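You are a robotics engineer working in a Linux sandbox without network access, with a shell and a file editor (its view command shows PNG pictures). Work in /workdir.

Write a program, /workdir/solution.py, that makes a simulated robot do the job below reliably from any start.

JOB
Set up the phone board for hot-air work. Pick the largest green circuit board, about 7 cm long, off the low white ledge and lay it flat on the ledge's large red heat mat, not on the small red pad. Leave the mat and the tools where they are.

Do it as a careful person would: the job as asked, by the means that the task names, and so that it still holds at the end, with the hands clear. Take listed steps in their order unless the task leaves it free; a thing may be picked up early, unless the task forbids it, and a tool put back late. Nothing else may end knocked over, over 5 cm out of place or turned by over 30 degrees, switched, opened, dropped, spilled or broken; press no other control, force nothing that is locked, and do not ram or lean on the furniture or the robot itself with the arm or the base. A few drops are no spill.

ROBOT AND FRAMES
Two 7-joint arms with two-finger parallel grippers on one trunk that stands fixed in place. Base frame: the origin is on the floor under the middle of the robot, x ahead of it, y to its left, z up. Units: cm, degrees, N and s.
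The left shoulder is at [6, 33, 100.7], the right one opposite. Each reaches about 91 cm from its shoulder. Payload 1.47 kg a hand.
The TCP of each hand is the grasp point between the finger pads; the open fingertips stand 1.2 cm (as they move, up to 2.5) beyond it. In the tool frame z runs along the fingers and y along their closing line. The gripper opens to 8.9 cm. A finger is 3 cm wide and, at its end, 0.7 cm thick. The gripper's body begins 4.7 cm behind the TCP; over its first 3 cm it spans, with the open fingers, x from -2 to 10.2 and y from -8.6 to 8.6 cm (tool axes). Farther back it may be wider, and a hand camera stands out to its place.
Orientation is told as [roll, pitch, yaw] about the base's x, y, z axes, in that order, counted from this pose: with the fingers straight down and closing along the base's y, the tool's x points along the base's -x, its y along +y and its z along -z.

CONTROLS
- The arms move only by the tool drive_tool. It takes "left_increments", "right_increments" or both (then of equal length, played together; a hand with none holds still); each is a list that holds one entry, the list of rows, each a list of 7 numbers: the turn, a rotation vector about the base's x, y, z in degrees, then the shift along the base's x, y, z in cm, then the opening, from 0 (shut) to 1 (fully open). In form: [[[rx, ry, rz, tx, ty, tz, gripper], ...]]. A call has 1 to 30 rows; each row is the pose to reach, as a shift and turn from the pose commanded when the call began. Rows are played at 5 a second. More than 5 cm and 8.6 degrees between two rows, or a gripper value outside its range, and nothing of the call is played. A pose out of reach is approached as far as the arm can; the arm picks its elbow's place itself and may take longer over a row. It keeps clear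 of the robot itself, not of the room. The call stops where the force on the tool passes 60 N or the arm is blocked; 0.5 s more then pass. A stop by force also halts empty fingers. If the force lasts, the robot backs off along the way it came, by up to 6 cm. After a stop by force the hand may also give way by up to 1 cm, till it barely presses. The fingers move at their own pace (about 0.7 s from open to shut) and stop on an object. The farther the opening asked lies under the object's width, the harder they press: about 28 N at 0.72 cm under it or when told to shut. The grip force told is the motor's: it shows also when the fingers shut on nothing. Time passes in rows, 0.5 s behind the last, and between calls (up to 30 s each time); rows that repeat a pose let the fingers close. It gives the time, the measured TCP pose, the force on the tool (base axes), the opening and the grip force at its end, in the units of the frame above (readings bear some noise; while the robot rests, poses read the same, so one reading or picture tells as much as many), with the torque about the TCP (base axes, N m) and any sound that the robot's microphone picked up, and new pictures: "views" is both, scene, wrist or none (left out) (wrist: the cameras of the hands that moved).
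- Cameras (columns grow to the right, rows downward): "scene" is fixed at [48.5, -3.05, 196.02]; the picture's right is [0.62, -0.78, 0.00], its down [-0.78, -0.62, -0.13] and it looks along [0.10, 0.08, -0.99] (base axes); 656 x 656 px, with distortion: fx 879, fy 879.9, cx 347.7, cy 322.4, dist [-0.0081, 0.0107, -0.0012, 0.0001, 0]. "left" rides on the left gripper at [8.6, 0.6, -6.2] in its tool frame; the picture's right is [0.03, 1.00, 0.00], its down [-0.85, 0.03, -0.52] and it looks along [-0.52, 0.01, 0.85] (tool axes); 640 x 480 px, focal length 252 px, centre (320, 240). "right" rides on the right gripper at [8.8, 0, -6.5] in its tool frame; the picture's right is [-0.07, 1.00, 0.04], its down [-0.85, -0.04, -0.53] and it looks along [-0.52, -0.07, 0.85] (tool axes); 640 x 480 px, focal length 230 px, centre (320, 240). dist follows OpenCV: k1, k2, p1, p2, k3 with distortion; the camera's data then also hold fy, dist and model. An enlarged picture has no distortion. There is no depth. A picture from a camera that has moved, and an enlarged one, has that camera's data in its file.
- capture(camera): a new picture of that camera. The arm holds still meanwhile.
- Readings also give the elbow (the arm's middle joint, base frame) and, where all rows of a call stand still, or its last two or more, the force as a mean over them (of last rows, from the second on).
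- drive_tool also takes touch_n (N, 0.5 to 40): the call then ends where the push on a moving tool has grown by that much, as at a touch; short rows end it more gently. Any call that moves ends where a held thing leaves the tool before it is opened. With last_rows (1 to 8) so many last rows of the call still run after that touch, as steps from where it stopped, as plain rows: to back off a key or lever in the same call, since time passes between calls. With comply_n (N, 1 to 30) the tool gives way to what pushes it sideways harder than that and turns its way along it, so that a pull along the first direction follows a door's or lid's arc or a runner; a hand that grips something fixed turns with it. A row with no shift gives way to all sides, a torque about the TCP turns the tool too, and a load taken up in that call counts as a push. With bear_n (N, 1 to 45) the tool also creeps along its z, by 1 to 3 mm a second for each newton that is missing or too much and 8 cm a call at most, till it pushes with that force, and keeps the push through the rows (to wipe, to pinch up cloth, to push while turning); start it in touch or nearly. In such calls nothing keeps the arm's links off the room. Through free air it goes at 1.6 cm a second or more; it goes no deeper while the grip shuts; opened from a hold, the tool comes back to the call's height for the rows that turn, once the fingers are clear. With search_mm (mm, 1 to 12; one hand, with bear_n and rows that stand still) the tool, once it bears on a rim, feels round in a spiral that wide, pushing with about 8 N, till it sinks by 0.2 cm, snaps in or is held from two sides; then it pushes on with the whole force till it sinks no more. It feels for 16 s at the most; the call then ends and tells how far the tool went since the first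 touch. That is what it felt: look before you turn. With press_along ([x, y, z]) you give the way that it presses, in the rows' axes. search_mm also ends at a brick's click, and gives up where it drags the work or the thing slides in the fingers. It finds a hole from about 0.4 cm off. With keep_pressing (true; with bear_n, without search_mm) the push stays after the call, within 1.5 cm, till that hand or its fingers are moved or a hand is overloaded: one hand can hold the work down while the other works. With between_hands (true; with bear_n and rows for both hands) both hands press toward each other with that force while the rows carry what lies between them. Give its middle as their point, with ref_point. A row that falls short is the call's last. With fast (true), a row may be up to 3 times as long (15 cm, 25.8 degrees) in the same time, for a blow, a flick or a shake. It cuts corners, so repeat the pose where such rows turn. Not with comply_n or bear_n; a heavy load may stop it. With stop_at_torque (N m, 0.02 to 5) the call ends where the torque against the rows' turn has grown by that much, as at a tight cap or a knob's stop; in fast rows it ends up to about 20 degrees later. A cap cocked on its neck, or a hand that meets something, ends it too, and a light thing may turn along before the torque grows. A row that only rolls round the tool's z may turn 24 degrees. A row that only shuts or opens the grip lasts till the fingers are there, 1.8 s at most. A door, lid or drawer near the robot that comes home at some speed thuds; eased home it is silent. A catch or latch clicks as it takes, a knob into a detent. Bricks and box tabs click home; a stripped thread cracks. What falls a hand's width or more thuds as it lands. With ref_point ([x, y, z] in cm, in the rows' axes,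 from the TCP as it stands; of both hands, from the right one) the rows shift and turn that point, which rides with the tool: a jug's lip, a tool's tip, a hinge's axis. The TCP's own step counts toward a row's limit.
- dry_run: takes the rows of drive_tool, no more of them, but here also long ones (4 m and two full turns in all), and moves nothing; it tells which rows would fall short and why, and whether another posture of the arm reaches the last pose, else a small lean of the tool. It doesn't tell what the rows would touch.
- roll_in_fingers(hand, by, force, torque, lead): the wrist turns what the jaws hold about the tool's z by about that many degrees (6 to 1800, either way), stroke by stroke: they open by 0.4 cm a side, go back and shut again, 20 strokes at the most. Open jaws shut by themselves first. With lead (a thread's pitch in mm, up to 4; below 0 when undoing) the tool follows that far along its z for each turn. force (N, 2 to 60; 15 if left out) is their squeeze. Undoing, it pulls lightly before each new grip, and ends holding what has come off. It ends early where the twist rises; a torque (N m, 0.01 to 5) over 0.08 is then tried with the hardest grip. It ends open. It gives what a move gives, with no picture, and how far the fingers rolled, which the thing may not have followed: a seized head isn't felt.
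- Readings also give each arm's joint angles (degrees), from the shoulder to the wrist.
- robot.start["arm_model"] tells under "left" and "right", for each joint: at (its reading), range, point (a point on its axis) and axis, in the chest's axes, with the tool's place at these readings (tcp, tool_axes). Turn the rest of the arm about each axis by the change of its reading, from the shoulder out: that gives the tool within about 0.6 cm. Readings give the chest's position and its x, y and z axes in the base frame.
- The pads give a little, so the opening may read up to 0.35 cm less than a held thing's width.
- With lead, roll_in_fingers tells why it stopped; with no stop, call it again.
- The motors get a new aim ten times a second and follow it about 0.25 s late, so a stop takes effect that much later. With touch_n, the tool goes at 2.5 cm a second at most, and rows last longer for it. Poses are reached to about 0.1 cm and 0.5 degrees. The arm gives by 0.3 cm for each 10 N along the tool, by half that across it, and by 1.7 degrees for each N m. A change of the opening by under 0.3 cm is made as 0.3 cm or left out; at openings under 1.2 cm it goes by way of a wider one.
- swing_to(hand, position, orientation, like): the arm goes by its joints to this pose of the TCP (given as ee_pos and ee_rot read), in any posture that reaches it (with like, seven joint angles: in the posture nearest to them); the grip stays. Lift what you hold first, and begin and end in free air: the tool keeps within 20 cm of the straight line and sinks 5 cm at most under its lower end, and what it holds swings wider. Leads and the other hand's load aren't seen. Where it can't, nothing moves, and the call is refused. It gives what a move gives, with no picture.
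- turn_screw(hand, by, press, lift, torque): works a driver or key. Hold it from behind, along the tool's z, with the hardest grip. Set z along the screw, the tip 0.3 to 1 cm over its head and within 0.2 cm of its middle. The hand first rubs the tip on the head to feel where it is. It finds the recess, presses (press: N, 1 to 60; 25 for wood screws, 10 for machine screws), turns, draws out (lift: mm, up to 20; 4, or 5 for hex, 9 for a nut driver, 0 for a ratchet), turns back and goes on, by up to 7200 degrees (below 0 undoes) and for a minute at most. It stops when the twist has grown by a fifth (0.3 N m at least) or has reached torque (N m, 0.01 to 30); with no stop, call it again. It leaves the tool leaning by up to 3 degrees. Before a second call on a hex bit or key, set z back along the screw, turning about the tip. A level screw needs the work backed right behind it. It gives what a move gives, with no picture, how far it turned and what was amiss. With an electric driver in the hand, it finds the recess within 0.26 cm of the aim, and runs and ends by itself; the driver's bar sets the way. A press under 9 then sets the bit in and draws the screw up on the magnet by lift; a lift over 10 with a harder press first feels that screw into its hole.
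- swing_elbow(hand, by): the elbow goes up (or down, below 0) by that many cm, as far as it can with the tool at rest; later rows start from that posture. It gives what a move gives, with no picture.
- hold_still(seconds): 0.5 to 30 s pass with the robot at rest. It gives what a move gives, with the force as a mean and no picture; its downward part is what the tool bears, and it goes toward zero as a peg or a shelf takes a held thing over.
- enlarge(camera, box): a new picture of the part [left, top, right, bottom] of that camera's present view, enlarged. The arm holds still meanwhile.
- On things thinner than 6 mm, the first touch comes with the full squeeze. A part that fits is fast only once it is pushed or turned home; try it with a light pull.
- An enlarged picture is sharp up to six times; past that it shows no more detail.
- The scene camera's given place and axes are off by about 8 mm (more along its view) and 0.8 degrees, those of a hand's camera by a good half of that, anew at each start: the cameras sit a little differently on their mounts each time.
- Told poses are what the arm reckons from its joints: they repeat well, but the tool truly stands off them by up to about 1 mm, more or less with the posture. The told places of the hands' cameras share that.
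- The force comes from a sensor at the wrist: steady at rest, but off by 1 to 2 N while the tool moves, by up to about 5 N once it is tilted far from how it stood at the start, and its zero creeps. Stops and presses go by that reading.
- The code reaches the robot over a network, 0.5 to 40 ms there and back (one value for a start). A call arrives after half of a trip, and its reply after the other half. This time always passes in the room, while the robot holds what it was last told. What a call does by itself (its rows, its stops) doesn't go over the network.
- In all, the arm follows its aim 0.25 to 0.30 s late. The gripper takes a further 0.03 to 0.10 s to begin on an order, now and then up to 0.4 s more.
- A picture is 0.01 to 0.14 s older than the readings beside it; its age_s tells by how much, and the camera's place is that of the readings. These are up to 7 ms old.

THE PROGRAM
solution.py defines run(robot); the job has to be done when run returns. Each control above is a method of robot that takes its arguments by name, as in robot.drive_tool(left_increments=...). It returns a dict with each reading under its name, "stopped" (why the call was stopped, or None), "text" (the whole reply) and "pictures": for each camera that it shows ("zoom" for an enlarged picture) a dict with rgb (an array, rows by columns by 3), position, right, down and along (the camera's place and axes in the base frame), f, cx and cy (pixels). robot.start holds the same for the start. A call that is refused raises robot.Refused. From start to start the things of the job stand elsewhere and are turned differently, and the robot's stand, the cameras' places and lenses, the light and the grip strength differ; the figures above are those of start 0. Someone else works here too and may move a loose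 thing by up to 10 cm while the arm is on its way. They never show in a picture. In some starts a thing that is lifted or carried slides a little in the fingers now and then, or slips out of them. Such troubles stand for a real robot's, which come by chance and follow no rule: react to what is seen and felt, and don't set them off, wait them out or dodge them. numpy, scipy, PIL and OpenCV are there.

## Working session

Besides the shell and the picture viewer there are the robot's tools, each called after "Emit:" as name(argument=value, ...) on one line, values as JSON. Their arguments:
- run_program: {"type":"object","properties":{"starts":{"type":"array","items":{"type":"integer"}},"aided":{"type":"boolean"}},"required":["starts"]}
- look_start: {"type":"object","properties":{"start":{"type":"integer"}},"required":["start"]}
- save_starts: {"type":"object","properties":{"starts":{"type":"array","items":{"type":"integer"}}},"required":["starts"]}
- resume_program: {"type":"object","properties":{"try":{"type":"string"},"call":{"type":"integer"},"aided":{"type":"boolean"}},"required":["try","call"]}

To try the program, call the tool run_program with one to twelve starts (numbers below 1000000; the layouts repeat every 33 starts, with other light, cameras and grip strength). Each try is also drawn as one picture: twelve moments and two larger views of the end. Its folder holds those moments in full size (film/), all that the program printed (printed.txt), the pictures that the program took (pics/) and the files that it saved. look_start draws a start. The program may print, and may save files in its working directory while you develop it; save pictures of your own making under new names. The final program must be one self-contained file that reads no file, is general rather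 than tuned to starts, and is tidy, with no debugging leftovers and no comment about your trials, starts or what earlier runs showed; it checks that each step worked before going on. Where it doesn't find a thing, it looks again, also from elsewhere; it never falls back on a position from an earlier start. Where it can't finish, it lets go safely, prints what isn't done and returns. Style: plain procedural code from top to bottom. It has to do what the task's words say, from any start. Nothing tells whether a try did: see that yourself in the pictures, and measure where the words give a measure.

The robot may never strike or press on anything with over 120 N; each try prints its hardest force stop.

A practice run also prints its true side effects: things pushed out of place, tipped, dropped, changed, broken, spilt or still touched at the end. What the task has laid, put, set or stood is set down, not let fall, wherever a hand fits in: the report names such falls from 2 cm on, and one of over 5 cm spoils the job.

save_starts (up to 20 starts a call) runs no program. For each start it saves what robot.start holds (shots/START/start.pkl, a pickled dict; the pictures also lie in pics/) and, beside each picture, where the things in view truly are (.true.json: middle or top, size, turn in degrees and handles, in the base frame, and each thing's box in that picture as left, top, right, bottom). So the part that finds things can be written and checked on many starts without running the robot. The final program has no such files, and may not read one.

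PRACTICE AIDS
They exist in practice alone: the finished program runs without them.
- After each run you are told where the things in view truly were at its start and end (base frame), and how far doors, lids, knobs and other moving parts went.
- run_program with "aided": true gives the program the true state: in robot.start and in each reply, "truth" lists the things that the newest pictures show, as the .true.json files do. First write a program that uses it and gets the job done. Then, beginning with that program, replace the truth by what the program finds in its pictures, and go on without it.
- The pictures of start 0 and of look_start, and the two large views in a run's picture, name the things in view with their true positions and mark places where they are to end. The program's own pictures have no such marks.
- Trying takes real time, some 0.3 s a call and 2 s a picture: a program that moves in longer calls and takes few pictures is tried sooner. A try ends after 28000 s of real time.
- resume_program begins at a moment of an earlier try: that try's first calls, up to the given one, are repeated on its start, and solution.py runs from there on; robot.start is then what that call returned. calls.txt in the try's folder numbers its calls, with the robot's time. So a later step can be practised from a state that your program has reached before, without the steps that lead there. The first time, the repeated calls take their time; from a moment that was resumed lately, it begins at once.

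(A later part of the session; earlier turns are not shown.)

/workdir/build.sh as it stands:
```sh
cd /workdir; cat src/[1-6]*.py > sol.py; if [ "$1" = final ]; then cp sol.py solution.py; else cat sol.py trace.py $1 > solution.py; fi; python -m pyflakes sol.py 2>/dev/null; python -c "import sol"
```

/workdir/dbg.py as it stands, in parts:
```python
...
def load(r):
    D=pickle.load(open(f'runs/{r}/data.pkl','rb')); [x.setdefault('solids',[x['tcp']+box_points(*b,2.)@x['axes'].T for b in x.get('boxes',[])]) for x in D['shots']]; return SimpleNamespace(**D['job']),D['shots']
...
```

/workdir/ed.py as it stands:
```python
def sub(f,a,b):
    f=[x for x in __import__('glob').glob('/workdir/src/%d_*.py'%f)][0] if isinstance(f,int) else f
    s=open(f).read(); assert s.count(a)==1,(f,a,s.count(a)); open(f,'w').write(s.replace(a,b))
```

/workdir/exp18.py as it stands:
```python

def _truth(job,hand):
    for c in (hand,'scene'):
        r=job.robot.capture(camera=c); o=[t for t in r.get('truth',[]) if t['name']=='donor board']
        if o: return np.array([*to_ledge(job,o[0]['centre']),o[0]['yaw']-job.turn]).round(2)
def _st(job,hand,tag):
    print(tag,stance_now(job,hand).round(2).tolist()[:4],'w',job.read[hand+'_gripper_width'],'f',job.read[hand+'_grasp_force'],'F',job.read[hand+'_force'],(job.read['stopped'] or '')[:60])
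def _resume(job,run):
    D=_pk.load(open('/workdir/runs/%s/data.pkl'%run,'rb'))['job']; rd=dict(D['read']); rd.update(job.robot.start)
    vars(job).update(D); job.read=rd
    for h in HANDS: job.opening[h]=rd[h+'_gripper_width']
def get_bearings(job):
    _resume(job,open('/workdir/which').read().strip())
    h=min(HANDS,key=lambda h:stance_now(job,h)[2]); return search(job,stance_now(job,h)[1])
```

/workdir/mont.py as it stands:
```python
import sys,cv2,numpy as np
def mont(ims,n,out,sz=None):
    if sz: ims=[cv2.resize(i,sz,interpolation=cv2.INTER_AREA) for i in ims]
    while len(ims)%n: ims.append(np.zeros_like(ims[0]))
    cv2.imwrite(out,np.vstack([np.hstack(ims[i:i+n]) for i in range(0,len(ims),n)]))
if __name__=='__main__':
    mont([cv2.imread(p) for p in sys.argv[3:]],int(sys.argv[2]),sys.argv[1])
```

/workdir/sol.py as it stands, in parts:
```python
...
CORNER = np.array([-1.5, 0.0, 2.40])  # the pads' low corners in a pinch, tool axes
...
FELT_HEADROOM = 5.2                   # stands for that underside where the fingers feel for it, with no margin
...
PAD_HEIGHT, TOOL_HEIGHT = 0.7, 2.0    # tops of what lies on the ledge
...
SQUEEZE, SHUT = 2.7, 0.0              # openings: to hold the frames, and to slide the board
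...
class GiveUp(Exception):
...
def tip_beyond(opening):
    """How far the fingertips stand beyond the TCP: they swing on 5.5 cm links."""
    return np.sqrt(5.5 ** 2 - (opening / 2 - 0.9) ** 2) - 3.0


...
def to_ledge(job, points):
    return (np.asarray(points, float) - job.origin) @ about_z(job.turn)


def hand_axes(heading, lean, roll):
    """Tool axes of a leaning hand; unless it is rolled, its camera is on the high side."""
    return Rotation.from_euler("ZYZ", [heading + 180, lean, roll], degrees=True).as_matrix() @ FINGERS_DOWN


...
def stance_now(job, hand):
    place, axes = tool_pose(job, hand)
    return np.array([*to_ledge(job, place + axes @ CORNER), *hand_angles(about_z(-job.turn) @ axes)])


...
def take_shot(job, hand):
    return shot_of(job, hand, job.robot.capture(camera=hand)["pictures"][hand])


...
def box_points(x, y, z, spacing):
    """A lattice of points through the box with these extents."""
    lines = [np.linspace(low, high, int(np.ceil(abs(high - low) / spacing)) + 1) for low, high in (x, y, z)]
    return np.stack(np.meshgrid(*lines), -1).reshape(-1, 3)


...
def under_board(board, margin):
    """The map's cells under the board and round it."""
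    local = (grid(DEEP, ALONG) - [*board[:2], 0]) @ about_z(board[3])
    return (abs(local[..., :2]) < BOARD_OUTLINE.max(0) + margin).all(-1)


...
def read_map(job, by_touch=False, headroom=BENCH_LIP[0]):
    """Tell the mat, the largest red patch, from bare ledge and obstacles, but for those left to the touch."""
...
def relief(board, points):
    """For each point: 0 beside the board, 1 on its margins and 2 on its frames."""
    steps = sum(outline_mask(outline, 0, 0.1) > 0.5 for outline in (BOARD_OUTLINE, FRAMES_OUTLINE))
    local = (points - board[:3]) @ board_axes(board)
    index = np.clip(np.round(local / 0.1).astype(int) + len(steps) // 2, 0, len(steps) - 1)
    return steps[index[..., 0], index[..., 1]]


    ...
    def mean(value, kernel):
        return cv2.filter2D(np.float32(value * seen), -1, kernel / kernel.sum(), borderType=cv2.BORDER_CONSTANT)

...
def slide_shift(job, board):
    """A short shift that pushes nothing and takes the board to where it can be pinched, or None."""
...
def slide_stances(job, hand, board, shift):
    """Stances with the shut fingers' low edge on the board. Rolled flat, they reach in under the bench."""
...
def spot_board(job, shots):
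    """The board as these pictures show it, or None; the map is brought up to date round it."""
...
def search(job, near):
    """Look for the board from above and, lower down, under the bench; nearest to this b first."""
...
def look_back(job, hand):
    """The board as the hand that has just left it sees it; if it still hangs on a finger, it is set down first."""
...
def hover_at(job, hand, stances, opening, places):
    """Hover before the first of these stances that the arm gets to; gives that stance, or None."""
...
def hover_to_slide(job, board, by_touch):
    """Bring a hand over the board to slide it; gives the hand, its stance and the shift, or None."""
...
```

Emit:
resume_program(try="036_start106", call=25)

```text
start 106: the program ran to its end; ended at 1460 s after 689 calls; force stops 0; side effects: none; picture: runs/043_start106/film.png
truly, at the start (base frame, cm): donor board middle [66.7, 16.7, 73.7], turned -125.0 degrees; worn heat mat top [23.3, 65.1, 73.7], turned -33.0 degrees; precision screwdriver middle [40.8, 36.6, 74.4], turned -110.0 degrees; opened phone middle [50.7, 41.4, 79.4], turned -41.0 degrees; SIM reader flex cable middle [40.0, 60.3, 79.4], turned 80.0 degrees; red laminating pad middle [43.9, 44.9, 73.8], turned -28.0 degrees; blue port board middle [37.4, 62.2, 79.3], turned 7.0 degrees; warmer power switch middle [56.5, 43.3, 84.2], turned to -0.0 degrees (shut 0.0, open 24.0); clear wrapper film middle [49.1, 37.9, 73.7], its own corners [[44.5, 37.5, 74.2], [50.0, 33.3, 73.5], [53.8, 38.3, 73.5], [48.2, 42.4, 74.3]], 100% lying open; warmer dial middle [59.0, 39.6, 84.1], turned to 0.0 degrees (shut 0.0, open 270.0); display label card middle [46.4, 62.8, 79.3], turned 19.0 degrees; old toothbrush middle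 [30.8, 63.3, 74.4], turned -70.0 degrees; black SIM tray middle [46.4, 67.2, 79.4], turned 38.0 degrees; screen warmer middle [64.6, 51.3, 84.3], turned -49.0 degrees; vibration motor middle [50.5, 68.2, 79.4], turned 50.0 degrees; white loudspeaker middle [49.1, 69.0, 79.4], turned 35.0 degrees
truly, at the end (base frame, cm): donor board middle [71.6, 20.7, 73.7], turned -125.0 degrees; worn heat mat top [23.3, 65.1, 73.7], turned -33.0 degrees; scratched circuit board middle [80.9, 11.7, 79.1], turned -49.0 degrees; UV start key middle [78.4, 20.8, 88.0], slid to -0.0 (shut 0.0, open 0.2); UV curing lamp middle [76.2, 24.0, 83.4], turned -49.0 degrees; clear wrapper film middle [49.1, 37.9, 73.7], its own corners [[44.5, 37.5, 74.2], [50.0, 33.3, 73.5], [53.8, 38.3, 73.5], [48.2, 42.4, 74.3]], 100% lying open; precision screwdriver middle [40.8, 36.6, 74.4], turned -110.0 degrees; warmer dial middle [59.0, 39.6, 84.1], turned to 0.0 degrees (shut 0.0, open 270.0); opened phone middle [50.7, 41.4, 79.4], turned -41.0 degrees; warmer power switch middle [56.5, 43.3, 84.2], turned to -0.0 degrees (shut 0.0, open 24.0); phone back cover middle [90.6, 10.6, 80.4], turned -49.0 degrees; keypad phone middle [90.6, 10.6, 79.6], turned -49.0 degrees; charger power switch middle [73.2, 40.0, 80.9], turned to -0.0 degrees (shut 0.0, open 24.0); red laminating pad middle [43.9, 44.9, 73.8], turned -28.0 degrees; cell charger middle [78.6, 42.6, 81.0], turned -49.0 degrees; cracked screen middle [96.6, 5.2, 79.7], turned -49.0 degrees
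truly, parts that move: warmer power switch turns from 0 (shut) to 24 (open) degrees: -0 at the start, -0 to -0 on the way, -0 at the end; warmer dial turns from 0 (shut) to 270 (open) degrees: 0 at the start, 0 to 0 on the way, 0 at the end; UV start key slides from 0 (shut) to 2 (open) mm: -0 at the start, -0 to -0 on the way, -0 at the end; charger power switch turns from 0 (shut) to 24 (open) degrees: -0 at the start, -0 to -0 on the way, -0 at the end
Not done: the board isn't laid on the mat, because the board kept slipping from the fingers.
```

```bash
cd /workdir && head -45 runs/043*/log.txt | cut -c1-170; echo; tail -45 runs/042*/log.txt | cut -c1-170; python - <<'E'
import dbg, numpy as np, sol
job,shots=dbg.load('043_start106')
print(sol.to_ledge(job,[71.6,20.7,73.7]), -125-job.turn, job.bench, job.ends)
E
cat dbg.py
```

```text
 54.0 board_in  -> (0.34 [3.5, -0.6, 0.0, 13.5, 0.0, 0.0]) shot 0
 57.3 board_in  -> (0.32 [19.3, -30.2, 0.0, -169.5, 0.0, 0.0]) shot 1
 60.5 board_in  -> (0.24 [7.4, 1.7, 0.0, 34.5, 0.0, 0.0]) shot 2
 63.8 board_in  -> (0.36 [19.3, -30.1, 0.0, -169.5, 0.0, 0.0]) shot 3
 63.8 search -29.81 -> [19.3, -30.1, 0.0, -169.5, 0.0, 0.0] 
 63.8 hover_to_pinch [19.3, -30.1, 0.0, -169.5, 0.0, 0.0] 4.00 left -> None 
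 70.3 hover_to_slide [19.3, -30.1, 0.0, -169.5, 0.0, 0.0] arr -> (left [17.2, -27.5, 0.3, -5.0, 50.0, -90.0] [-9.8, 0.0, 0.0]) 
 70.3 board_in  -> (0.43 [18.9, -31.7, 0.0, -163.5, 0.0, 0.0]) shot 4
 75.8 drive left -> : the force on the tool chan w 0.00/0.00 f 21.1 at [17.18, -27.55, 0.43] F [-0.  0.  1.]
 80.4 drive left -> None w 0.00/0.00 f 20.5 at [12.36, -27.55, 0.43] F [1. 1. 4.]
 84.9 drive left -> None w 0.00/0.00 f 21.1 at [7.45, -27.51, 0.45] F [-0.  1.  3.]
 87.1 board_in  -> (0.24 [18.1, -31.9, 0.0, 102.0, 0.0, 0.0]) shot 5
 93.7 board_in  -> (0.25 [18.4, -31.8, 0.0, 79.5, 0.0, 0.0]) shot 6
 97.0 board_in  -> (0.34 [19.3, -30.2, 0.0, -169.5, 0.0, 0.0]) shot 7
 97.0 search -27.35 -> [19.3, -30.2, 0.0, -169.5, 0.0, 0.0] 
 97.0 hover_to_pinch [19.3, -30.2, 0.0, -169.5, 0.0, 0.0] 4.00 left -> None 
103.5 hover_to_slide [19.3, -30.2, 0.0, -169.5, 0.0, 0.0] arr -> (left [17.2, -27.6, 0.3, -5.0, 50.0, -90.0] [-9.8, 0.0, 0.0]) 
103.5 board_in  -> (0.44 [18.9, -31.7, 0.0, -163.5, 0.0, 0.0]) shot 8
109.0 drive left -> : the force on the tool chan w 0.00/0.00 f 21.0 at [17.15, -27.65, 0.43] F [-0. -0.  1.]
113.5 drive left -> None w 0.00/0.00 f 20.9 at [12.33, -27.6, 0.42] F [1. 1. 4.]
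118.1 drive left -> None w 0.00/0.00 f 20.8 at [7.58, -27.63, 0.42] F [2. 1. 4.]
120.2 board_in  -> (0.25 [17.9, -32.2, 0.0, -91.5, 0.0, 0.0]) shot 9
126.9 board_in  -> (0.23 [18.2, -32.0, 0.0, 76.5, 0.0, 0.0]) shot 10
130.1 board_in  -> (0.36 [19.3, -30.2, 0.0, -169.5, 0.0, 0.0]) shot 11
130.1 search -27.41 -> [19.3, -30.2, 0.0, -169.5, 0.0, 0.0] 
130.1 hover_to_pinch [19.3, -30.2, 0.0, -169.5, 0.0, 0.0] 4.00 left -> None 
136.7 hover_to_slide [19.3, -30.2, 0.0, -169.5, 0.0, 0.0] arr -> (left [17.2, -27.6, 0.3, -5.0, 50.0, -90.0] [-9.8, 0.0, 0.0]) 
136.7 board_in  -> (0.44 [18.9, -31.7, 0.0, -163.5, 0.0, 0.0]) shot 12
142.3 drive left -> : the force on the tool chan w 0.00/0.00 f 21.0 at [17.17, -27.7, 0.42] F [-0. -0.  1.]
146.8 drive left -> None w 0.00/0.00 f 21.3 at [12.38, -27.61, 0.43] F [1. 1. 4.]
151.4 drive left -> None w 0.00/0.00 f 21.4 at [7.6, -27.62, 0.44] F [1. 1. 4.]
153.5 board_in  -> (0.26 [18.0, -31.8, 0.0, 99.0, 0.0, 0.0]) shot 13
160.2 board_in  -> (0.23 [18.2, -32.0, 0.0, 75.0, 0.0, 0.0]) shot 14
163.4 board_in  -> (0.34 [19.4, -30.1, 0.0, -171.0, 0.0, 0.0]) shot 15
163.4 search -27.40 -> [19.4, -30.1, 0.0, -171.0, 0.0, 0.0] 
163.4 hover_to_pinch [19.4, -30.1, 0.0, -171.0, 0.0, 0.0] 4.00 left -> None 
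169.9 hover_to_slide [19.4, -30.1, 0.0, -171.0, 0.0, 0.0] arr -> (left [17.0, -27.9, 0.3, -5.0, 50.0, -90.0] [-10.5, 0.0, 0.0]) 
169.9 board_in  -> (0.45 [19.2, -31.2, 0.0, 178.5, 0.0, 0.0]) shot 16
175.4 drive left -> : the force on the tool chan w 0.00/0.00 f 19.2 at [16.97, -27.88, 0.44] F [-0. -0.  1.]
180.1 drive left -> None w 0.00/0.00 f 18.6 at [11.86, -27.89, 0.42] F [2. 2. 6.]
184.9 drive left -> None w 0.00/0.00 f 17.7 at [6.38, -27.93, 0.44] F [0. 1. 2.]
187.0 board_in  -> (0.23 [17.8, -32.3, 0.0, -94.5, 0.0, 0.0]) shot 17
193.7 board_in  -> (0.24 [18.2, -32.0, 0.0, 75.0, 0.0, 0.0]) shot 18
196.9 board_in  -> (0.35 [19.3, -30.1, 0.0, -169.5, 0.0, 0.0]) shot 19
196.9 search -27.73 -> [19.3, -30.1, 0.0, -169.5, 0.0, 0.0] 

189.0 hover_to_slide [18.9, -31.5, 0.0, -160.5, 0.0, 0.0] arr -> (left [16.8, -28.4, 0.3, -5.0, 50.0, -90.0] [-9.8, 1.5, 0.0]) 
189.0 board_in  -> (0.48 [19.2, -31.0, 0.0, -178.5, 0.0, 0.0]) shot 25
189.0 hover_to_pinch [19.2, -31.0, 0.0, -178.5, 0.0, 0.0] 4.00 left -> None 
192.8 hover_to_slide [19.2, -31.0, 0.0, -178.5, 0.0, 0.0] arr -> (left [16.9, -28.8, 0.3, -5.0, 50.0, -90.0] [-9.8, 0.0, 0.0]) 
192.8 board_in  -> (0.47 [18.8, -31.4, 0.0, -160.5, 0.0, 0.0]) shot 26
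192.8 hover_to_pinch [18.8, -31.4, 0.0, -160.5, 0.0, 0.0] 4.00 left -> None 
196.5 hover_to_slide [18.8, -31.4, 0.0, -160.5, 0.0, 0.0] arr -> (left [17.1, -28.6, 0.3, -5.0, 50.0, -90.0] [-9.8, 1.5, 0.0]) 
196.5 board_in  -> (0.48 [19.4, -31.0, 0.0, -174.0, 0.0, 0.0]) shot 27
196.5 hover_to_pinch [19.4, -31.0, 0.0, -174.0, 0.0, 0.0] 4.00 left -> None 
202.1 hover_to_slide [19.4, -31.0, 0.0, -174.0, 0.0, 0.0] arr -> (left [16.4, -28.1, 0.3, 15.0, 50.0, -90.0] [-9.8, 0.8, 0.0]) 
202.1 board_in  -> (0.36 [19.5, -30.4, 0.0, -171.0, 0.0, 0.0]) shot 28
207.6 drive left -> : the force on the tool chan w 0.00/0.00 f 21.3 at [16.4, -28.17, 0.49] F [-0. -0.  1.]
212.1 drive left -> None w 0.00/0.00 f 21.3 at [11.63, -27.77, 0.47] F [0. 1. 4.]
216.7 drive left -> None w 0.00/0.00 f 21.4 at [6.6, -27.41, 0.41] F [1. 0. 3.]
218.8 board_in  -> (0.79 [9.7, -29.7, 0.0, -166.5, 0.0, 0.0]) shot 29
225.5 hover_to_pinch [9.7, -29.7, 0.0, -166.5, 0.0, 0.0] 4.00 left -> (left [10.5, -29.7, 0.0, 13.5, 30.0, 0.0] None) 
225.5 board_in  -> (0.84 [10.0, -29.4, 0.0, -166.5, 0.0, 0.0]) shot 30
230.5 drive left -> : the force on the tool chan w 4.00/3.99 f 0.1 at [10.78, -29.42, 0.0] F [-0.  0.  1.]
235.3 drive left -> None w 2.70/3.24 f 17.0 at [10.87, -29.73, 0.07] F [-2. -0. 16.]
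235.3 pinch left -> True 
240.9 drive left -> : the held thing left the to w 2.70/2.73 f 0.2 at [6.54, -0.85, 2.83] F [-0.  0.  1.]
240.9 carry left [4][9.3, 36.2, 1.5, -60.0, 30.0, 0.0] -> False f 0.2
244.4 face_in  -> [5.8, -4.7, 0.0, 166.6, -0.0, -0.0] 
246.7 hover_to_pinch [5.8, -4.7, 0.0, 166.6, -0.0, -0.0] 4.00 left -> (left [6.6, -5.1, 0.0, -13.4, 25.0, 0.0] None) 
246.7 face_in  -> [5.9, -4.8, 0.0, 166.8, -0.0, -0.0] 
250.7 drive left -> : the force on the tool chan w 4.00/3.99 f 0.2 at [6.6, -5.19, -0.01] F [-0. -0.  2.]
255.2 drive left -> None w 2.70/3.24 f 17.5 at [6.64, -5.13, 0.03] F [-3. -3. 16.]
255.2 pinch left -> True 
260.2 drive left -> : the held thing left the to w 2.70/2.73 f 0.0 at [6.6, 20.96, 2.83] F [-0. -0.  1.]
260.2 carry left [4][9.3, 36.2, 1.5, -60.0, 25.0, 0.0] -> False f 0.0
263.7 face_in  -> [6.1, 17.8, 0.0, 138.8, 0.0, -0.0] 
266.1 hover_to_pinch [6.1, 17.8, 0.0, 138.8, 0.0, -0.0] 4.00 left -> (left [6.6, 17.2, 0.0, -41.2, 30.0, -0.0] None) 
266.1 face_in  -> [6.1, 17.8, -0.0, 138.6, -0.0, -0.0] 
270.1 drive left -> : the force on the tool chan w 4.00/3.99 f 0.8 at [6.56, 17.07, 0.0] F [-0.  0.  1.]
274.5 drive left -> None w 2.70/3.21 f 17.1 at [6.57, 17.12, 0.05] F [-1.  0. 15.]
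274.5 pinch left -> True 
279.0 carry left [4][9.3, 36.2, 1.5, -60.0, 30.0, 0.0] -> True f 17.1
279.0 lies_on_mat [9.0, 37.0, 0.0, 120.0, 0.0, 0.0] 0.80 -> True 
281.2 drive left -> : the force on the tool chan w 2.70/3.21 f 16.8 at [9.26, 36.19, 0.29] F [-0. -0.  1.]
284.4 drive left -> : the force on the tool chan w 5.60/5.61 f 0.0 at [9.32, 36.21, -0.04] F [-0. -0.  1.]
286.3 face_in  -> [8.9, 36.8, 0.0, 120.3, 0.0, 0.0] 
286.3 lies_on_mat [8.9, 36.8, 0.0, 120.3, 0.0, 0.0] -> True 
288.9 face_in  -> None 
288.9 board_in  -> (0.85 [8.9, 36.8, 0.0, 121.5, 0.0, 0.0]) shot 37
288.9 lies_on_mat [8.9, 36.8, 0.0, 121.5, 0.0, 0.0] -> True 
[ 19.55448565 -30.16647288   0.1       ] -165.0 16.09999999999998 [-35.    47.75]
import pickle,sys
from sol import *
from mont import mont
def load(r):
    D=pickle.load(open(f'runs/{r}/data.pkl','rb')); [x.setdefault('solids',[x['tcp']+box_points(*b,2.)@x['axes'].T for b in x.get('boxes',[])]) for x in D['shots']]; return SimpleNamespace(**D['job']),D['shots']
if __name__=='__main__':
    ims=[]
    for a in sys.argv[1:]:
        r,i=a.split(':'); job,S=load(r); x=S[int(i)]
        sc,p=board_in(job,x); print(a,round(float(sc),2),p.round(1))
        im=x['rgb'][...,::-1].copy(); m=unhidden(dict(x,position=x['position']+x['axes']@job.offset[x['hand']]))
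        cv2.drawContours(im,cv2.findContours(1-m,cv2.RETR_LIST,cv2.CHAIN_APPROX_NONE)[0],-1,(0,255,0),1)
        n=np.arange(-9,9,.075); c,s=ledge_view(job,x,grid(p[0]+n,p[1]+n,.2))
        t=(c*(.3+.7*s[...,None]))[::-1,::-1,::-1].astype(np.uint8); d=cv2.cvtColor(np.uint8(255*darkness(c,s,.075)*~reddish(c,s))[::-1,::-1],cv2.COLOR_GRAY2BGR)
        ims.append(np.hstack([im,np.vstack([t,d])]))
    mont(ims,2,'m1.png')
```

```bash
cd /workdir && cat t14.py; cat > t16.py <<'E'
import sys, numpy as np, dbg, sol, time
from sol import *
job,shots=dbg.load('043_start106')
rng=np.random.default_rng(1)
res=[]
for k in range(60):
    true=np.array([rng.uniform(17.5,20.3),rng.uniform(-30,-15),0,rng.uniform(-180,180),0,0])
    est=true+np.array([rng.normal(0,.3),rng.normal(0,.3),0,rng.normal(0,4),0,0])
    read_map(job); shift=slide_shift(job,est); read_map(job,under_board(est,.4),FELT_HEADROOM)
    st=slide_stances(job,'left',est,shift) if shift is not None else []
    if not st: res.append((true[0],-1)); continue
    s=st[0]
    tips=(box_points((-1.5,1.5),(-.7,.7),[tip_beyond(SHUT)]*2,.1)-CORNER)@hand_axes(*s[3:]).T
    e=tips[tips[:,2]<tips[:,2].min()+.01]+s[:3]
    res.append((true[0],(relief(true,e)>0).mean()))
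r=np.array(res); print('no plan',(r[:,1]<0).sum(),'miss',(r[:,1]==0).sum(),'on',(r[:,1]>0).sum(),'share',r[r[:,1]>0,1].mean().round(2), np.sort(r[r[:,1]<0,0]).round(1))
E
sh build.sh; time python t16.py
python - <<'E'
from ed import sub
sub(5,"merit = (grip - 0.7 * abs(aside)).mean(0) +","merit = (grip + 1.5 * (met > 0).mean(-1) - 0.7 * abs(aside)).mean(0) +")
E
sh build.sh; time python t16.py
```

```text
from dbg import *
import time
for r,h,B in (('036_start117','right',[(19.7,-34.6,152),(13.7,-38.3,147),(14,-30,0),(14,-30,180),(14,-30,90),(19,-30,90),(1.5,-20,20)]),('036_start106','left',[(19.4,-30,-170),(13.4,-30,-166)]),('036_start84','right',[(18.5,-38.8,148)]),('036_start102','right',[(14.1,-31.2,-126),(12.7,-41,-126)]),('036_start118','left',[(15.8,28.1,-143)])):
    job,S=load(r)
    for a,b,y in B:
        bd=np.array([a,b,0,y,0,0.]); t=time.time(); bt=under_board(bd,.4); read_map(job,bt); np_=len(pinch_stances(job,h,bd,4.0)); sh=slide_shift(job,bd); read_map(job,bt,FELT_HEADROOM)
        st=slide_stances(job,h,bd,sh) if sh is not None else []
        o=''
        if st:
            s=st[0]; tips=(box_points((-1.5,1.5),(-.7,.7),[tip_beyond(0)]*2,.3)-CORNER)@hand_axes(*s[3:]).T; e=s[:3]+tips[tips[:,2]<tips[:,2].min()+.01]
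            o=(e.mean(0).round(1).tolist(),s[3:].tolist(),int(relief(bd,e).max()),int(relief(bd,e+sh/np.linalg.norm(sh)).max()),purchase(job,bd,e[None],sh).round(1).tolist())
        print(r[4:],(a,b,y),np_,None if sh is None else sh[:2].round(1),*o,'%.1fs'%(time.time()-t))
for r,I in (('036_start106',(4,5,7,9,11,13)),('036_start117',(4,6,7,9,11,13)),('036_start84',(5,6,7,9))):
    job,S=load(r); print(r,[(i,round(float(s),2),p[[0,1,3]].round().tolist()) for i in I for s,p in [board_in(job,S[i])]])
no plan 15 miss 1 on 44 share 0.7 [19.1 19.3 19.6 19.7 19.7 19.7 19.7 19.8 19.8 19.9 20.  20.  20.1 20.1
 20.2]
no plan 15 miss 1 on 44 share 0.85 [19.1 19.3 19.6 19.7 19.7 19.7 19.7 19.8 19.8 19.9 20.  20.  20.1 20.1
 20.2]
real	1m7.262s
user	1m2.538s
sys	0m4.915s

real	1m6.929s
user	1m2.237s
sys	0m4.821s
```

```bash
cd /workdir && python - <<'E'
from ed import sub
sub(6,'''        board, last_b = look_back(job, hand), stance_now(job, hand)[1]
        moved = board is None or np.linalg.norm((board - aimed_at)[:2]) > 1.5
        misses = 0 if moved else misses + 1
''','''        board = look_back(job, hand)
        misses = 0 if np.linalg.norm((board - aimed_at)[:2]) > 1.5 else misses + 1
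''')
sub(6,'''    """The board as the hand that has just left it sees it; if it still hangs on a finger, it is set down first."""
    for _ in range(4):
        board = spot_board(job, [take_shot(job, hand)])
        if board is None or board[2] < TOOL_HEIGHT + 0.3:
            return board
''','''    """Where the board is that this hand has just left; if it still hangs on a finger, it is set down first."""
    for _ in range(4):
        board = spot_board(job, [take_shot(job, hand)])
        if board is None:
            return search(job, stance_now(job, hand)[1])
        if board[2] < TOOL_HEIGHT + 0.3:
            return board
''')
sub(6,'''def hover_to_slide(job, board, by_touch):
    """Bring a hand over the board to slide it; gives the hand, its stance and the shift, or None."""
''','''def hover_to_slide(job, board, by_touch, misses):
    """Bring a hand over the board to slide it, another way after each miss; gives hand, stance and shift, or None."""
''')
sub(6,'''        stance = hover_at(job, hand, slide_stances(job, hand, board, shift), SHUT, [])
''','''        stances = slide_stances(job, hand, board, shift)
        tried = misses % 4 % max(len(stances), 1)
        stance = hover_at(job, hand, stances[tried:] + stances[:tried], SHUT, [])
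''')
sub(6,"hover_to_slide(job, board, by_touch)\n","hover_to_slide(job, board, by_touch, misses)\n")
E
sh build.sh exp18.py; awk 'length>120' sol.py; python t14.py | head -14
```

```text
start117 (19.7, -34.6, 152) 0 [-9.8  0. ] [17.2, -34.2, -0.3] [5.0, 50.0, 90.0] 2 2 [7.4] 1.4s
start117 (13.7, -38.3, 147) 0 [-3.8  0. ] [16.7, -38.8, -0.3] [5.0, 50.0, 90.0] 1 2 [9.8] 2.0s
start117 (14, -30, 0) 2 [-2.2  0. ] [14.8, -31.6, -0.3] [0.0, 55.0, 0.0] 1 2 [9.0] 2.0s
start117 (14, -30, 180) 1 [-3.8  0. ] [17.2, -29.6, -0.3] [5.0, 50.0, 90.0] 1 2 [10.0] 2.0s
start117 (14, -30, 90) 0 [-6.  0.] [16.0, -29.2, -0.3] [5.0, 50.0, 90.0] 1 2 [10.0] 2.0s
start117 (19, -30, 90) 0 [-11.2   0. ] [17.0, -29.2, -0.3] [5.0, 50.0, 90.0] 1 0 [7.1] 1.3s
start117 (1.5, -20, 20) 4 [4.5 0. ] [1.5, -20.0, -0.3] [0.0, 45.0, 0.0] 2 2 [8.8] 1.1s
start106 (19.4, -30, -170) 0 [-10.5   0. ] [16.6, -30.5, -0.3] [-5.0, 50.0, -90.0] 2 0 [6.8] 0.9s
start106 (13.4, -30, -166) 0 [-4.5  0. ] [13.4, -30.0, -0.3] [0.0, 45.0, 0.0] 2 2 [8.8] 1.4s
start84 (18.5, -38.8, 148) 0 [-8.2  0. ] [16.9, -38.3, -0.3] [-5.0, 50.0, -90.0] 2 2 [8.1] 1.2s
start102 (14.1, -31.2, -126) 0 [-3.8 -0.8] [14.1, -31.2, -0.3] [0.0, 45.0, 0.0] 2 2 [8.8] 1.6s
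start102 (12.7, -41, -126) 0 [-2.2  0.8] [14.9, -42.1, -0.3] [-20.0, 55.0, 0.0] 0 2 [9.9] 1.8s
start118 (15.8, 28.1, -143) 0 [-5.2  0. ] [15.2, 28.2, -0.3] [-5.0, 50.0, -90.0] 2 2 [8.7] 1.3s
036_start106 [(4, 0.32, [18.0, -32.0, 72.0]), (5, 0.43, [18.0, -32.0, 76.0]), (7, 0.45, [19.0, -30.0, -170.0]), (9, 0.53, [19.0, -30.0, -168.0]), (11, 0.45, [19.0, -30.0, -168.0]), (13, 0.43, [20.0, -30.0, -170.0])]
```

Emit:
resume_program(try="036_start106", call=25)

```text
start 106: the program ran to its end; ended at 201 s after 83 calls; force stops 0; side effects: none; picture: runs/044_start106/film.png
truly, at the start (base frame, cm): donor board middle [66.7, 16.7, 73.7], turned -125.0 degrees; worn heat mat top [23.3, 65.1, 73.7], turned -33.0 degrees; precision screwdriver middle [40.8, 36.6, 74.4], turned -110.0 degrees; opened phone middle [50.7, 41.4, 79.4], turned -41.0 degrees; SIM reader flex cable middle [40.0, 60.3, 79.4], turned 80.0 degrees; red laminating pad middle [43.9, 44.9, 73.8], turned -28.0 degrees; blue port board middle [37.4, 62.2, 79.3], turned 7.0 degrees; warmer power switch middle [56.5, 43.3, 84.2], turned to -0.0 degrees (shut 0.0, open 24.0); clear wrapper film middle [49.1, 37.9, 73.7], its own corners [[44.5, 37.5, 74.2], [50.0, 33.3, 73.5], [53.8, 38.3, 73.5], [48.2, 42.4, 74.3]], 100% lying open; warmer dial middle [59.0, 39.6, 84.1], turned to 0.0 degrees (shut 0.0, open 270.0); display label card middle [46.4, 62.8, 79.3], turned 19.0 degrees; old toothbrush middle [30.8, 63.3, 74.4], turned -70.0 degrees; black SIM tray middle [46.4, 67.2, 79.4], turned 38.0 degrees; screen warmer middle [64.6, 51.3, 84.3], turned -49.0 degrees; vibration motor middle [50.5, 68.2, 79.4], turned 50.0 degrees; white loudspeaker middle [49.1, 69.0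, 79.4], turned 35.0 degrees
truly, at the end (base frame, cm): donor board middle [20.3, 65.3, 73.9], turned 161.0 degrees; worn heat mat top [23.3, 65.1, 73.7], turned -33.0 degrees; buzzer module middle [27.0, 80.8, 79.6], turned -34.0 degrees; old toothbrush middle [30.8, 63.3, 74.4], turned -70.0 degrees; headphone jack board middle [25.3, 83.6, 79.3], turned 2.0 degrees; port cover middle [26.1, 84.9, 79.4], turned 88.0 degrees; blue port board middle [37.4, 62.2, 79.3], turned 7.0 degrees; camera bracket middle [36.0, 74.6, 79.5], turned -33.0 degrees; hot-air gun middle [11.5, 91.9, 86.9], turned 41.0 degrees; side key board middle [28.3, 85.4, 79.3], turned -16.0 degrees; cracked screen glass middle [30.7, 85.3, 79.9], turned 51.0 degrees; SIM reader flex cable middle [40.0, 60.3, 79.4], turned 80.0 degrees; used paper wipe middle [35.9, 79.1, 79.4], its own corners [[32.1, 79.6, 79.3], [38.1, 76.1, 79.3], [39.6, 78.7, 79.3], [33.7, 82.2, 79.3]], 100% lying open; steel connector bracket middle [34.0, 83.0, 79.4], turned 47.0 degrees; touch flex cable middle [33.0, 84.0, 79.3], turned 85.0 degrees; slim screwdriver middle [31.1, 86.0, 79.6], turned -5.0 degrees
truly, parts that move: warmer power switch turns from 0 (shut) to 24 (open) degrees: -0 at the start, -0 to -0 on the way, -0 at the end; warmer dial turns from 0 (shut) to 270 (open) degrees: 0 at the start, 0 to 0 on the way, 0 at the end; UV start key slides from 0 (shut) to 2 (open) mm: -0 at the start, -0 to -0 on the way, -0 at the end; charger power switch turns from 0 (shut) to 24 (open) degrees: -0 at the start, -0 to -0 on the way, -0 at the end
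The board lies flat on the large red mat.
```

```bash
cd /workdir && cut -c1-150 runs/044*/log.txt | grep -v board_in | head -30; echo 036_start118 > which
```

```text
 57.2 search -29.81 -> [19.3, -30.3, 0.0, -169.5, 0.0, 0.0] 
 57.2 hover_to_pinch [19.3, -30.3, 0.0, -169.5, 0.0, 0.0] 4.00 left -> None 
 63.9 hover_to_slide [19.3, -30.3, 0.0, -169.5, 0.0, 0.0] arr 0 -> (left [17.3, -28.1, 0.3, -5.0, 50.0, -90.0] [-9.8, 0.0, 0.0]) 
 69.4 drive left -> : the force on the tool chan w 0.00/0.00 f 21.0 at [17.28, -28.05, 0.49] F [-0. -0.  1.]
 74.0 drive left -> None w 0.00/0.00 f 20.8 at [12.64, -28.06, 0.42] F [2. 2. 5.]
 78.5 drive left -> None w 0.00/0.00 f 21.4 at [7.47, -28.06, 0.38] F [1. 2. 4.]
 80.7 hover_to_pinch [14.4, -30.4, 0.0, -166.5, 0.0, 0.0] 4.00 left -> None 
 88.3 hover_to_slide [14.4, -30.4, 0.0, -166.5, 0.0, 0.0] arr 0 -> (left [14.4, -30.4, -0.3, 0.0, 55.0, 0.0] [-5.2, 0.0, 0.0]) 
 88.3 hover_to_pinch [17.3, -29.7, 0.0, 13.5, 0.0, 0.0] 4.00 left -> None 
 96.3 hover_to_slide [17.3, -29.7, 0.0, 13.5, 0.0, 0.0] arr 0 -> (left [17.0, -28.0, 0.3, -5.0, 50.0, -90.0] [-6.8, 0.0, 0.0]) 
 96.3 hover_to_pinch [14.6, -30.5, 0.0, -166.5, 0.0, 0.0] 4.00 left -> None 
104.3 hover_to_slide [14.6, -30.5, 0.0, -166.5, 0.0, 0.0] arr 0 -> (left [14.1, -30.6, -0.3, 0.0, 55.0, 0.0] [-5.2, 0.0, 0.0]) 
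109.1 hover_to_pinch [14.6, -30.3, 0.0, 13.5, 0.0, 0.0] 4.00 left -> (left [13.0, -30.6, 0.0, 13.5, 40.0, 0.0] None) 
109.1 hover_to_pinch [15.1, -30.2, 0.0, -168.0, 0.0, 0.0] 4.00 left -> None 
116.4 hover_to_slide [15.1, -30.2, 0.0, -168.0, 0.0, 0.0] arr 0 -> (left [15.6, -28.7, 0.3, -5.0, 50.0, -90.0] [-6.0, 0.0, 0.0]) 
121.7 drive left -> : the force on the tool chan w 0.00/0.00 f 20.2 at [15.57, -28.75, 0.66] F [-0. -0.  1.]
125.0 drive left -> None w 0.00/0.00 f 20.7 at [12.61, -28.78, 0.66] F [1. 0. 4.]
128.4 drive left -> None w 0.00/0.00 f 20.0 at [9.53, -28.74, 0.66] F [-0.  0.  5.]
138.2 hover_to_pinch [8.9, -30.3, 0.0, -165.0, 0.0, 0.0] 4.00 left -> (left [9.7, -30.3, 0.0, 15.0, 30.0, 0.0] None) 
143.5 drive left -> : the force on the tool chan w 4.00/3.99 f 0.1 at [10.06, -30.13, -0.01] F [-0.  0.  1.]
146.0 drive left -> : the held thing left the to w 2.70/3.24 f 11.5 at [10.17, -30.48, 0.06] F [-1.  0.  4.]
149.0 drive left -> None w 2.70/3.21 f 15.9 at [10.26, -30.67, 0.06] F [-2.  0. 15.]
149.0 pinch left -> True 
150.2 drive left -> : the held thing left the to w 2.70/2.67 f 0.0 at [10.14, -30.45, 0.64] F [-0. -0.  1.]
150.2 carry left [4][9.3, 36.2, 1.5, -60.0, 30.0, 0.0] -> False f 0.0
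153.8 face_in  -> [9.5, -31.0, 0.0, -165.8, 0.0, -0.0] 
155.3 hover_to_pinch [9.5, -31.0, 0.0, -165.8, 0.0, -0.0] 4.00 left -> (left [10.3, -31.0, 0.0, 14.2, 30.0, 0.0] None) 
155.3 face_in  -> [9.5, -31.0, 0.0, -166.0, -0.0, 0.0] 
159.7 drive left -> : the force on the tool chan w 4.00/3.99 f 0.2 at [10.4, -31.09, -0.01] F [-0. -0.  1.]
164.2 drive left -> None w 2.70/3.24 f 17.4 at [10.49, -31.3, 0.05] F [-3.  0. 16.]
```

Emit:
resume_program(try="036_start118", call=55)

```text
start 118: the program ran to its end; ended at 551 s after 253 calls; force stops 0; side effects: none; picture: runs/045_start118/film.png
truly, at the start (base frame, cm): donor board middle [57.6, -27.9, 72.5], turned -172.0 degrees; worn heat mat top [62.9, 21.2, 72.6], turned -154.0 degrees; old toothbrush middle [57.4, 15.7, 73.3], turned 169.0 degrees; blue port board middle [75.3, 12.5, 78.2], turned -38.0 degrees; SIM reader flex cable middle [75.8, 9.4, 78.3], turned 38.0 degrees; camera bracket middle [83.2, 22.2, 78.4], turned -78.0 degrees; buzzer module middle [81.4, 33.0, 78.4], turned -79.0 degrees; display label card middle [82.1, 6.5, 78.2], turned -26.0 degrees; used paper wipe middle [86.4, 25.5, 78.3], its own corners [[84.1, 28.5, 78.2], [85.8, 21.8, 78.2], [88.7, 22.5, 78.2], [87.0, 29.2, 78.2]], 100% lying open; headphone jack board middle [82.2, 36.2, 78.2], turned -43.0 degrees; black SIM tray middle [85.2, 9.6, 78.2], turned -7.0 degrees; red laminating pad middle [67.6, -4.0, 72.7], turned -73.0 degrees; blue SIM tray middle [87.5, 12.3, 78.2], turned -17.0 degrees; steel connector bracket middle [87.8, 29.5, 78.3], turned 2.0 degrees; precision screwdriver middle [59.5, -7.8, 73.3], turned -155.0 degrees; side key board middle [85.5, 35.3, 78.2], turned -61.0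 degrees
truly, at the end (base frame, cm): donor board middle [71.0, 22.0, 72.8], turned -148.0 degrees; old toothbrush middle [57.1, 15.7, 73.3], turned 169.0 degrees; blue port board middle [75.3, 12.5, 78.2], turned -38.0 degrees; SIM reader flex cable middle [75.8, 9.4, 78.3], turned 38.0 degrees; camera bracket middle [83.2, 22.2, 78.4], turned -78.0 degrees; buzzer module middle [81.4, 33.0, 78.4], turned -79.0 degrees; used paper wipe middle [86.4, 25.5, 78.3], its own corners [[84.1, 28.5, 78.2], [85.8, 21.8, 78.2], [88.7, 22.5, 78.2], [87.0, 29.2, 78.2]], 100% lying open; display label card middle [82.1, 6.5, 78.2], turned -26.0 degrees; black SIM tray middle [85.2, 9.6, 78.2], turned -7.0 degrees; headphone jack board middle [82.2, 36.2, 78.2], turned -43.0 degrees; blue SIM tray middle [87.5, 12.3, 78.2], turned -17.0 degrees; steel connector bracket middle [87.8, 29.5, 78.3], turned 2.0 degrees; silicone repair mat middle [89.5, 19.3, 78.1], turned -94.0 degrees; touch flex cable middle [87.8, 30.9, 78.2], turned 40.0 degrees; side key board middle [85.5, 35.3, 78.2], turned -61.0 degrees; cracked screen glass middle [87.1, 33.5, 78.8], turned 6.0 degrees
truly, parts that move: warmer power switch turns from 0 (shut) to 24 (open) degrees: -0 at the start, -0 to -0 on the way, -0 at the end; warmer dial turns from 0 (shut) to 270 (open) degrees: 0 at the start, 0 to 0 on the way, 0 at the end; UV start key slides from 0 (shut) to 2 (open) mm: -0 at the start, -0 to -0 on the way, -0 at the end; charger power switch turns from 0 (shut) to 24 (open) degrees: -0 at the start, -0 to -0 on the way, -0 at the end
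Not done: the board isn't laid on the mat, because the board kept slipping from the fingers.
```

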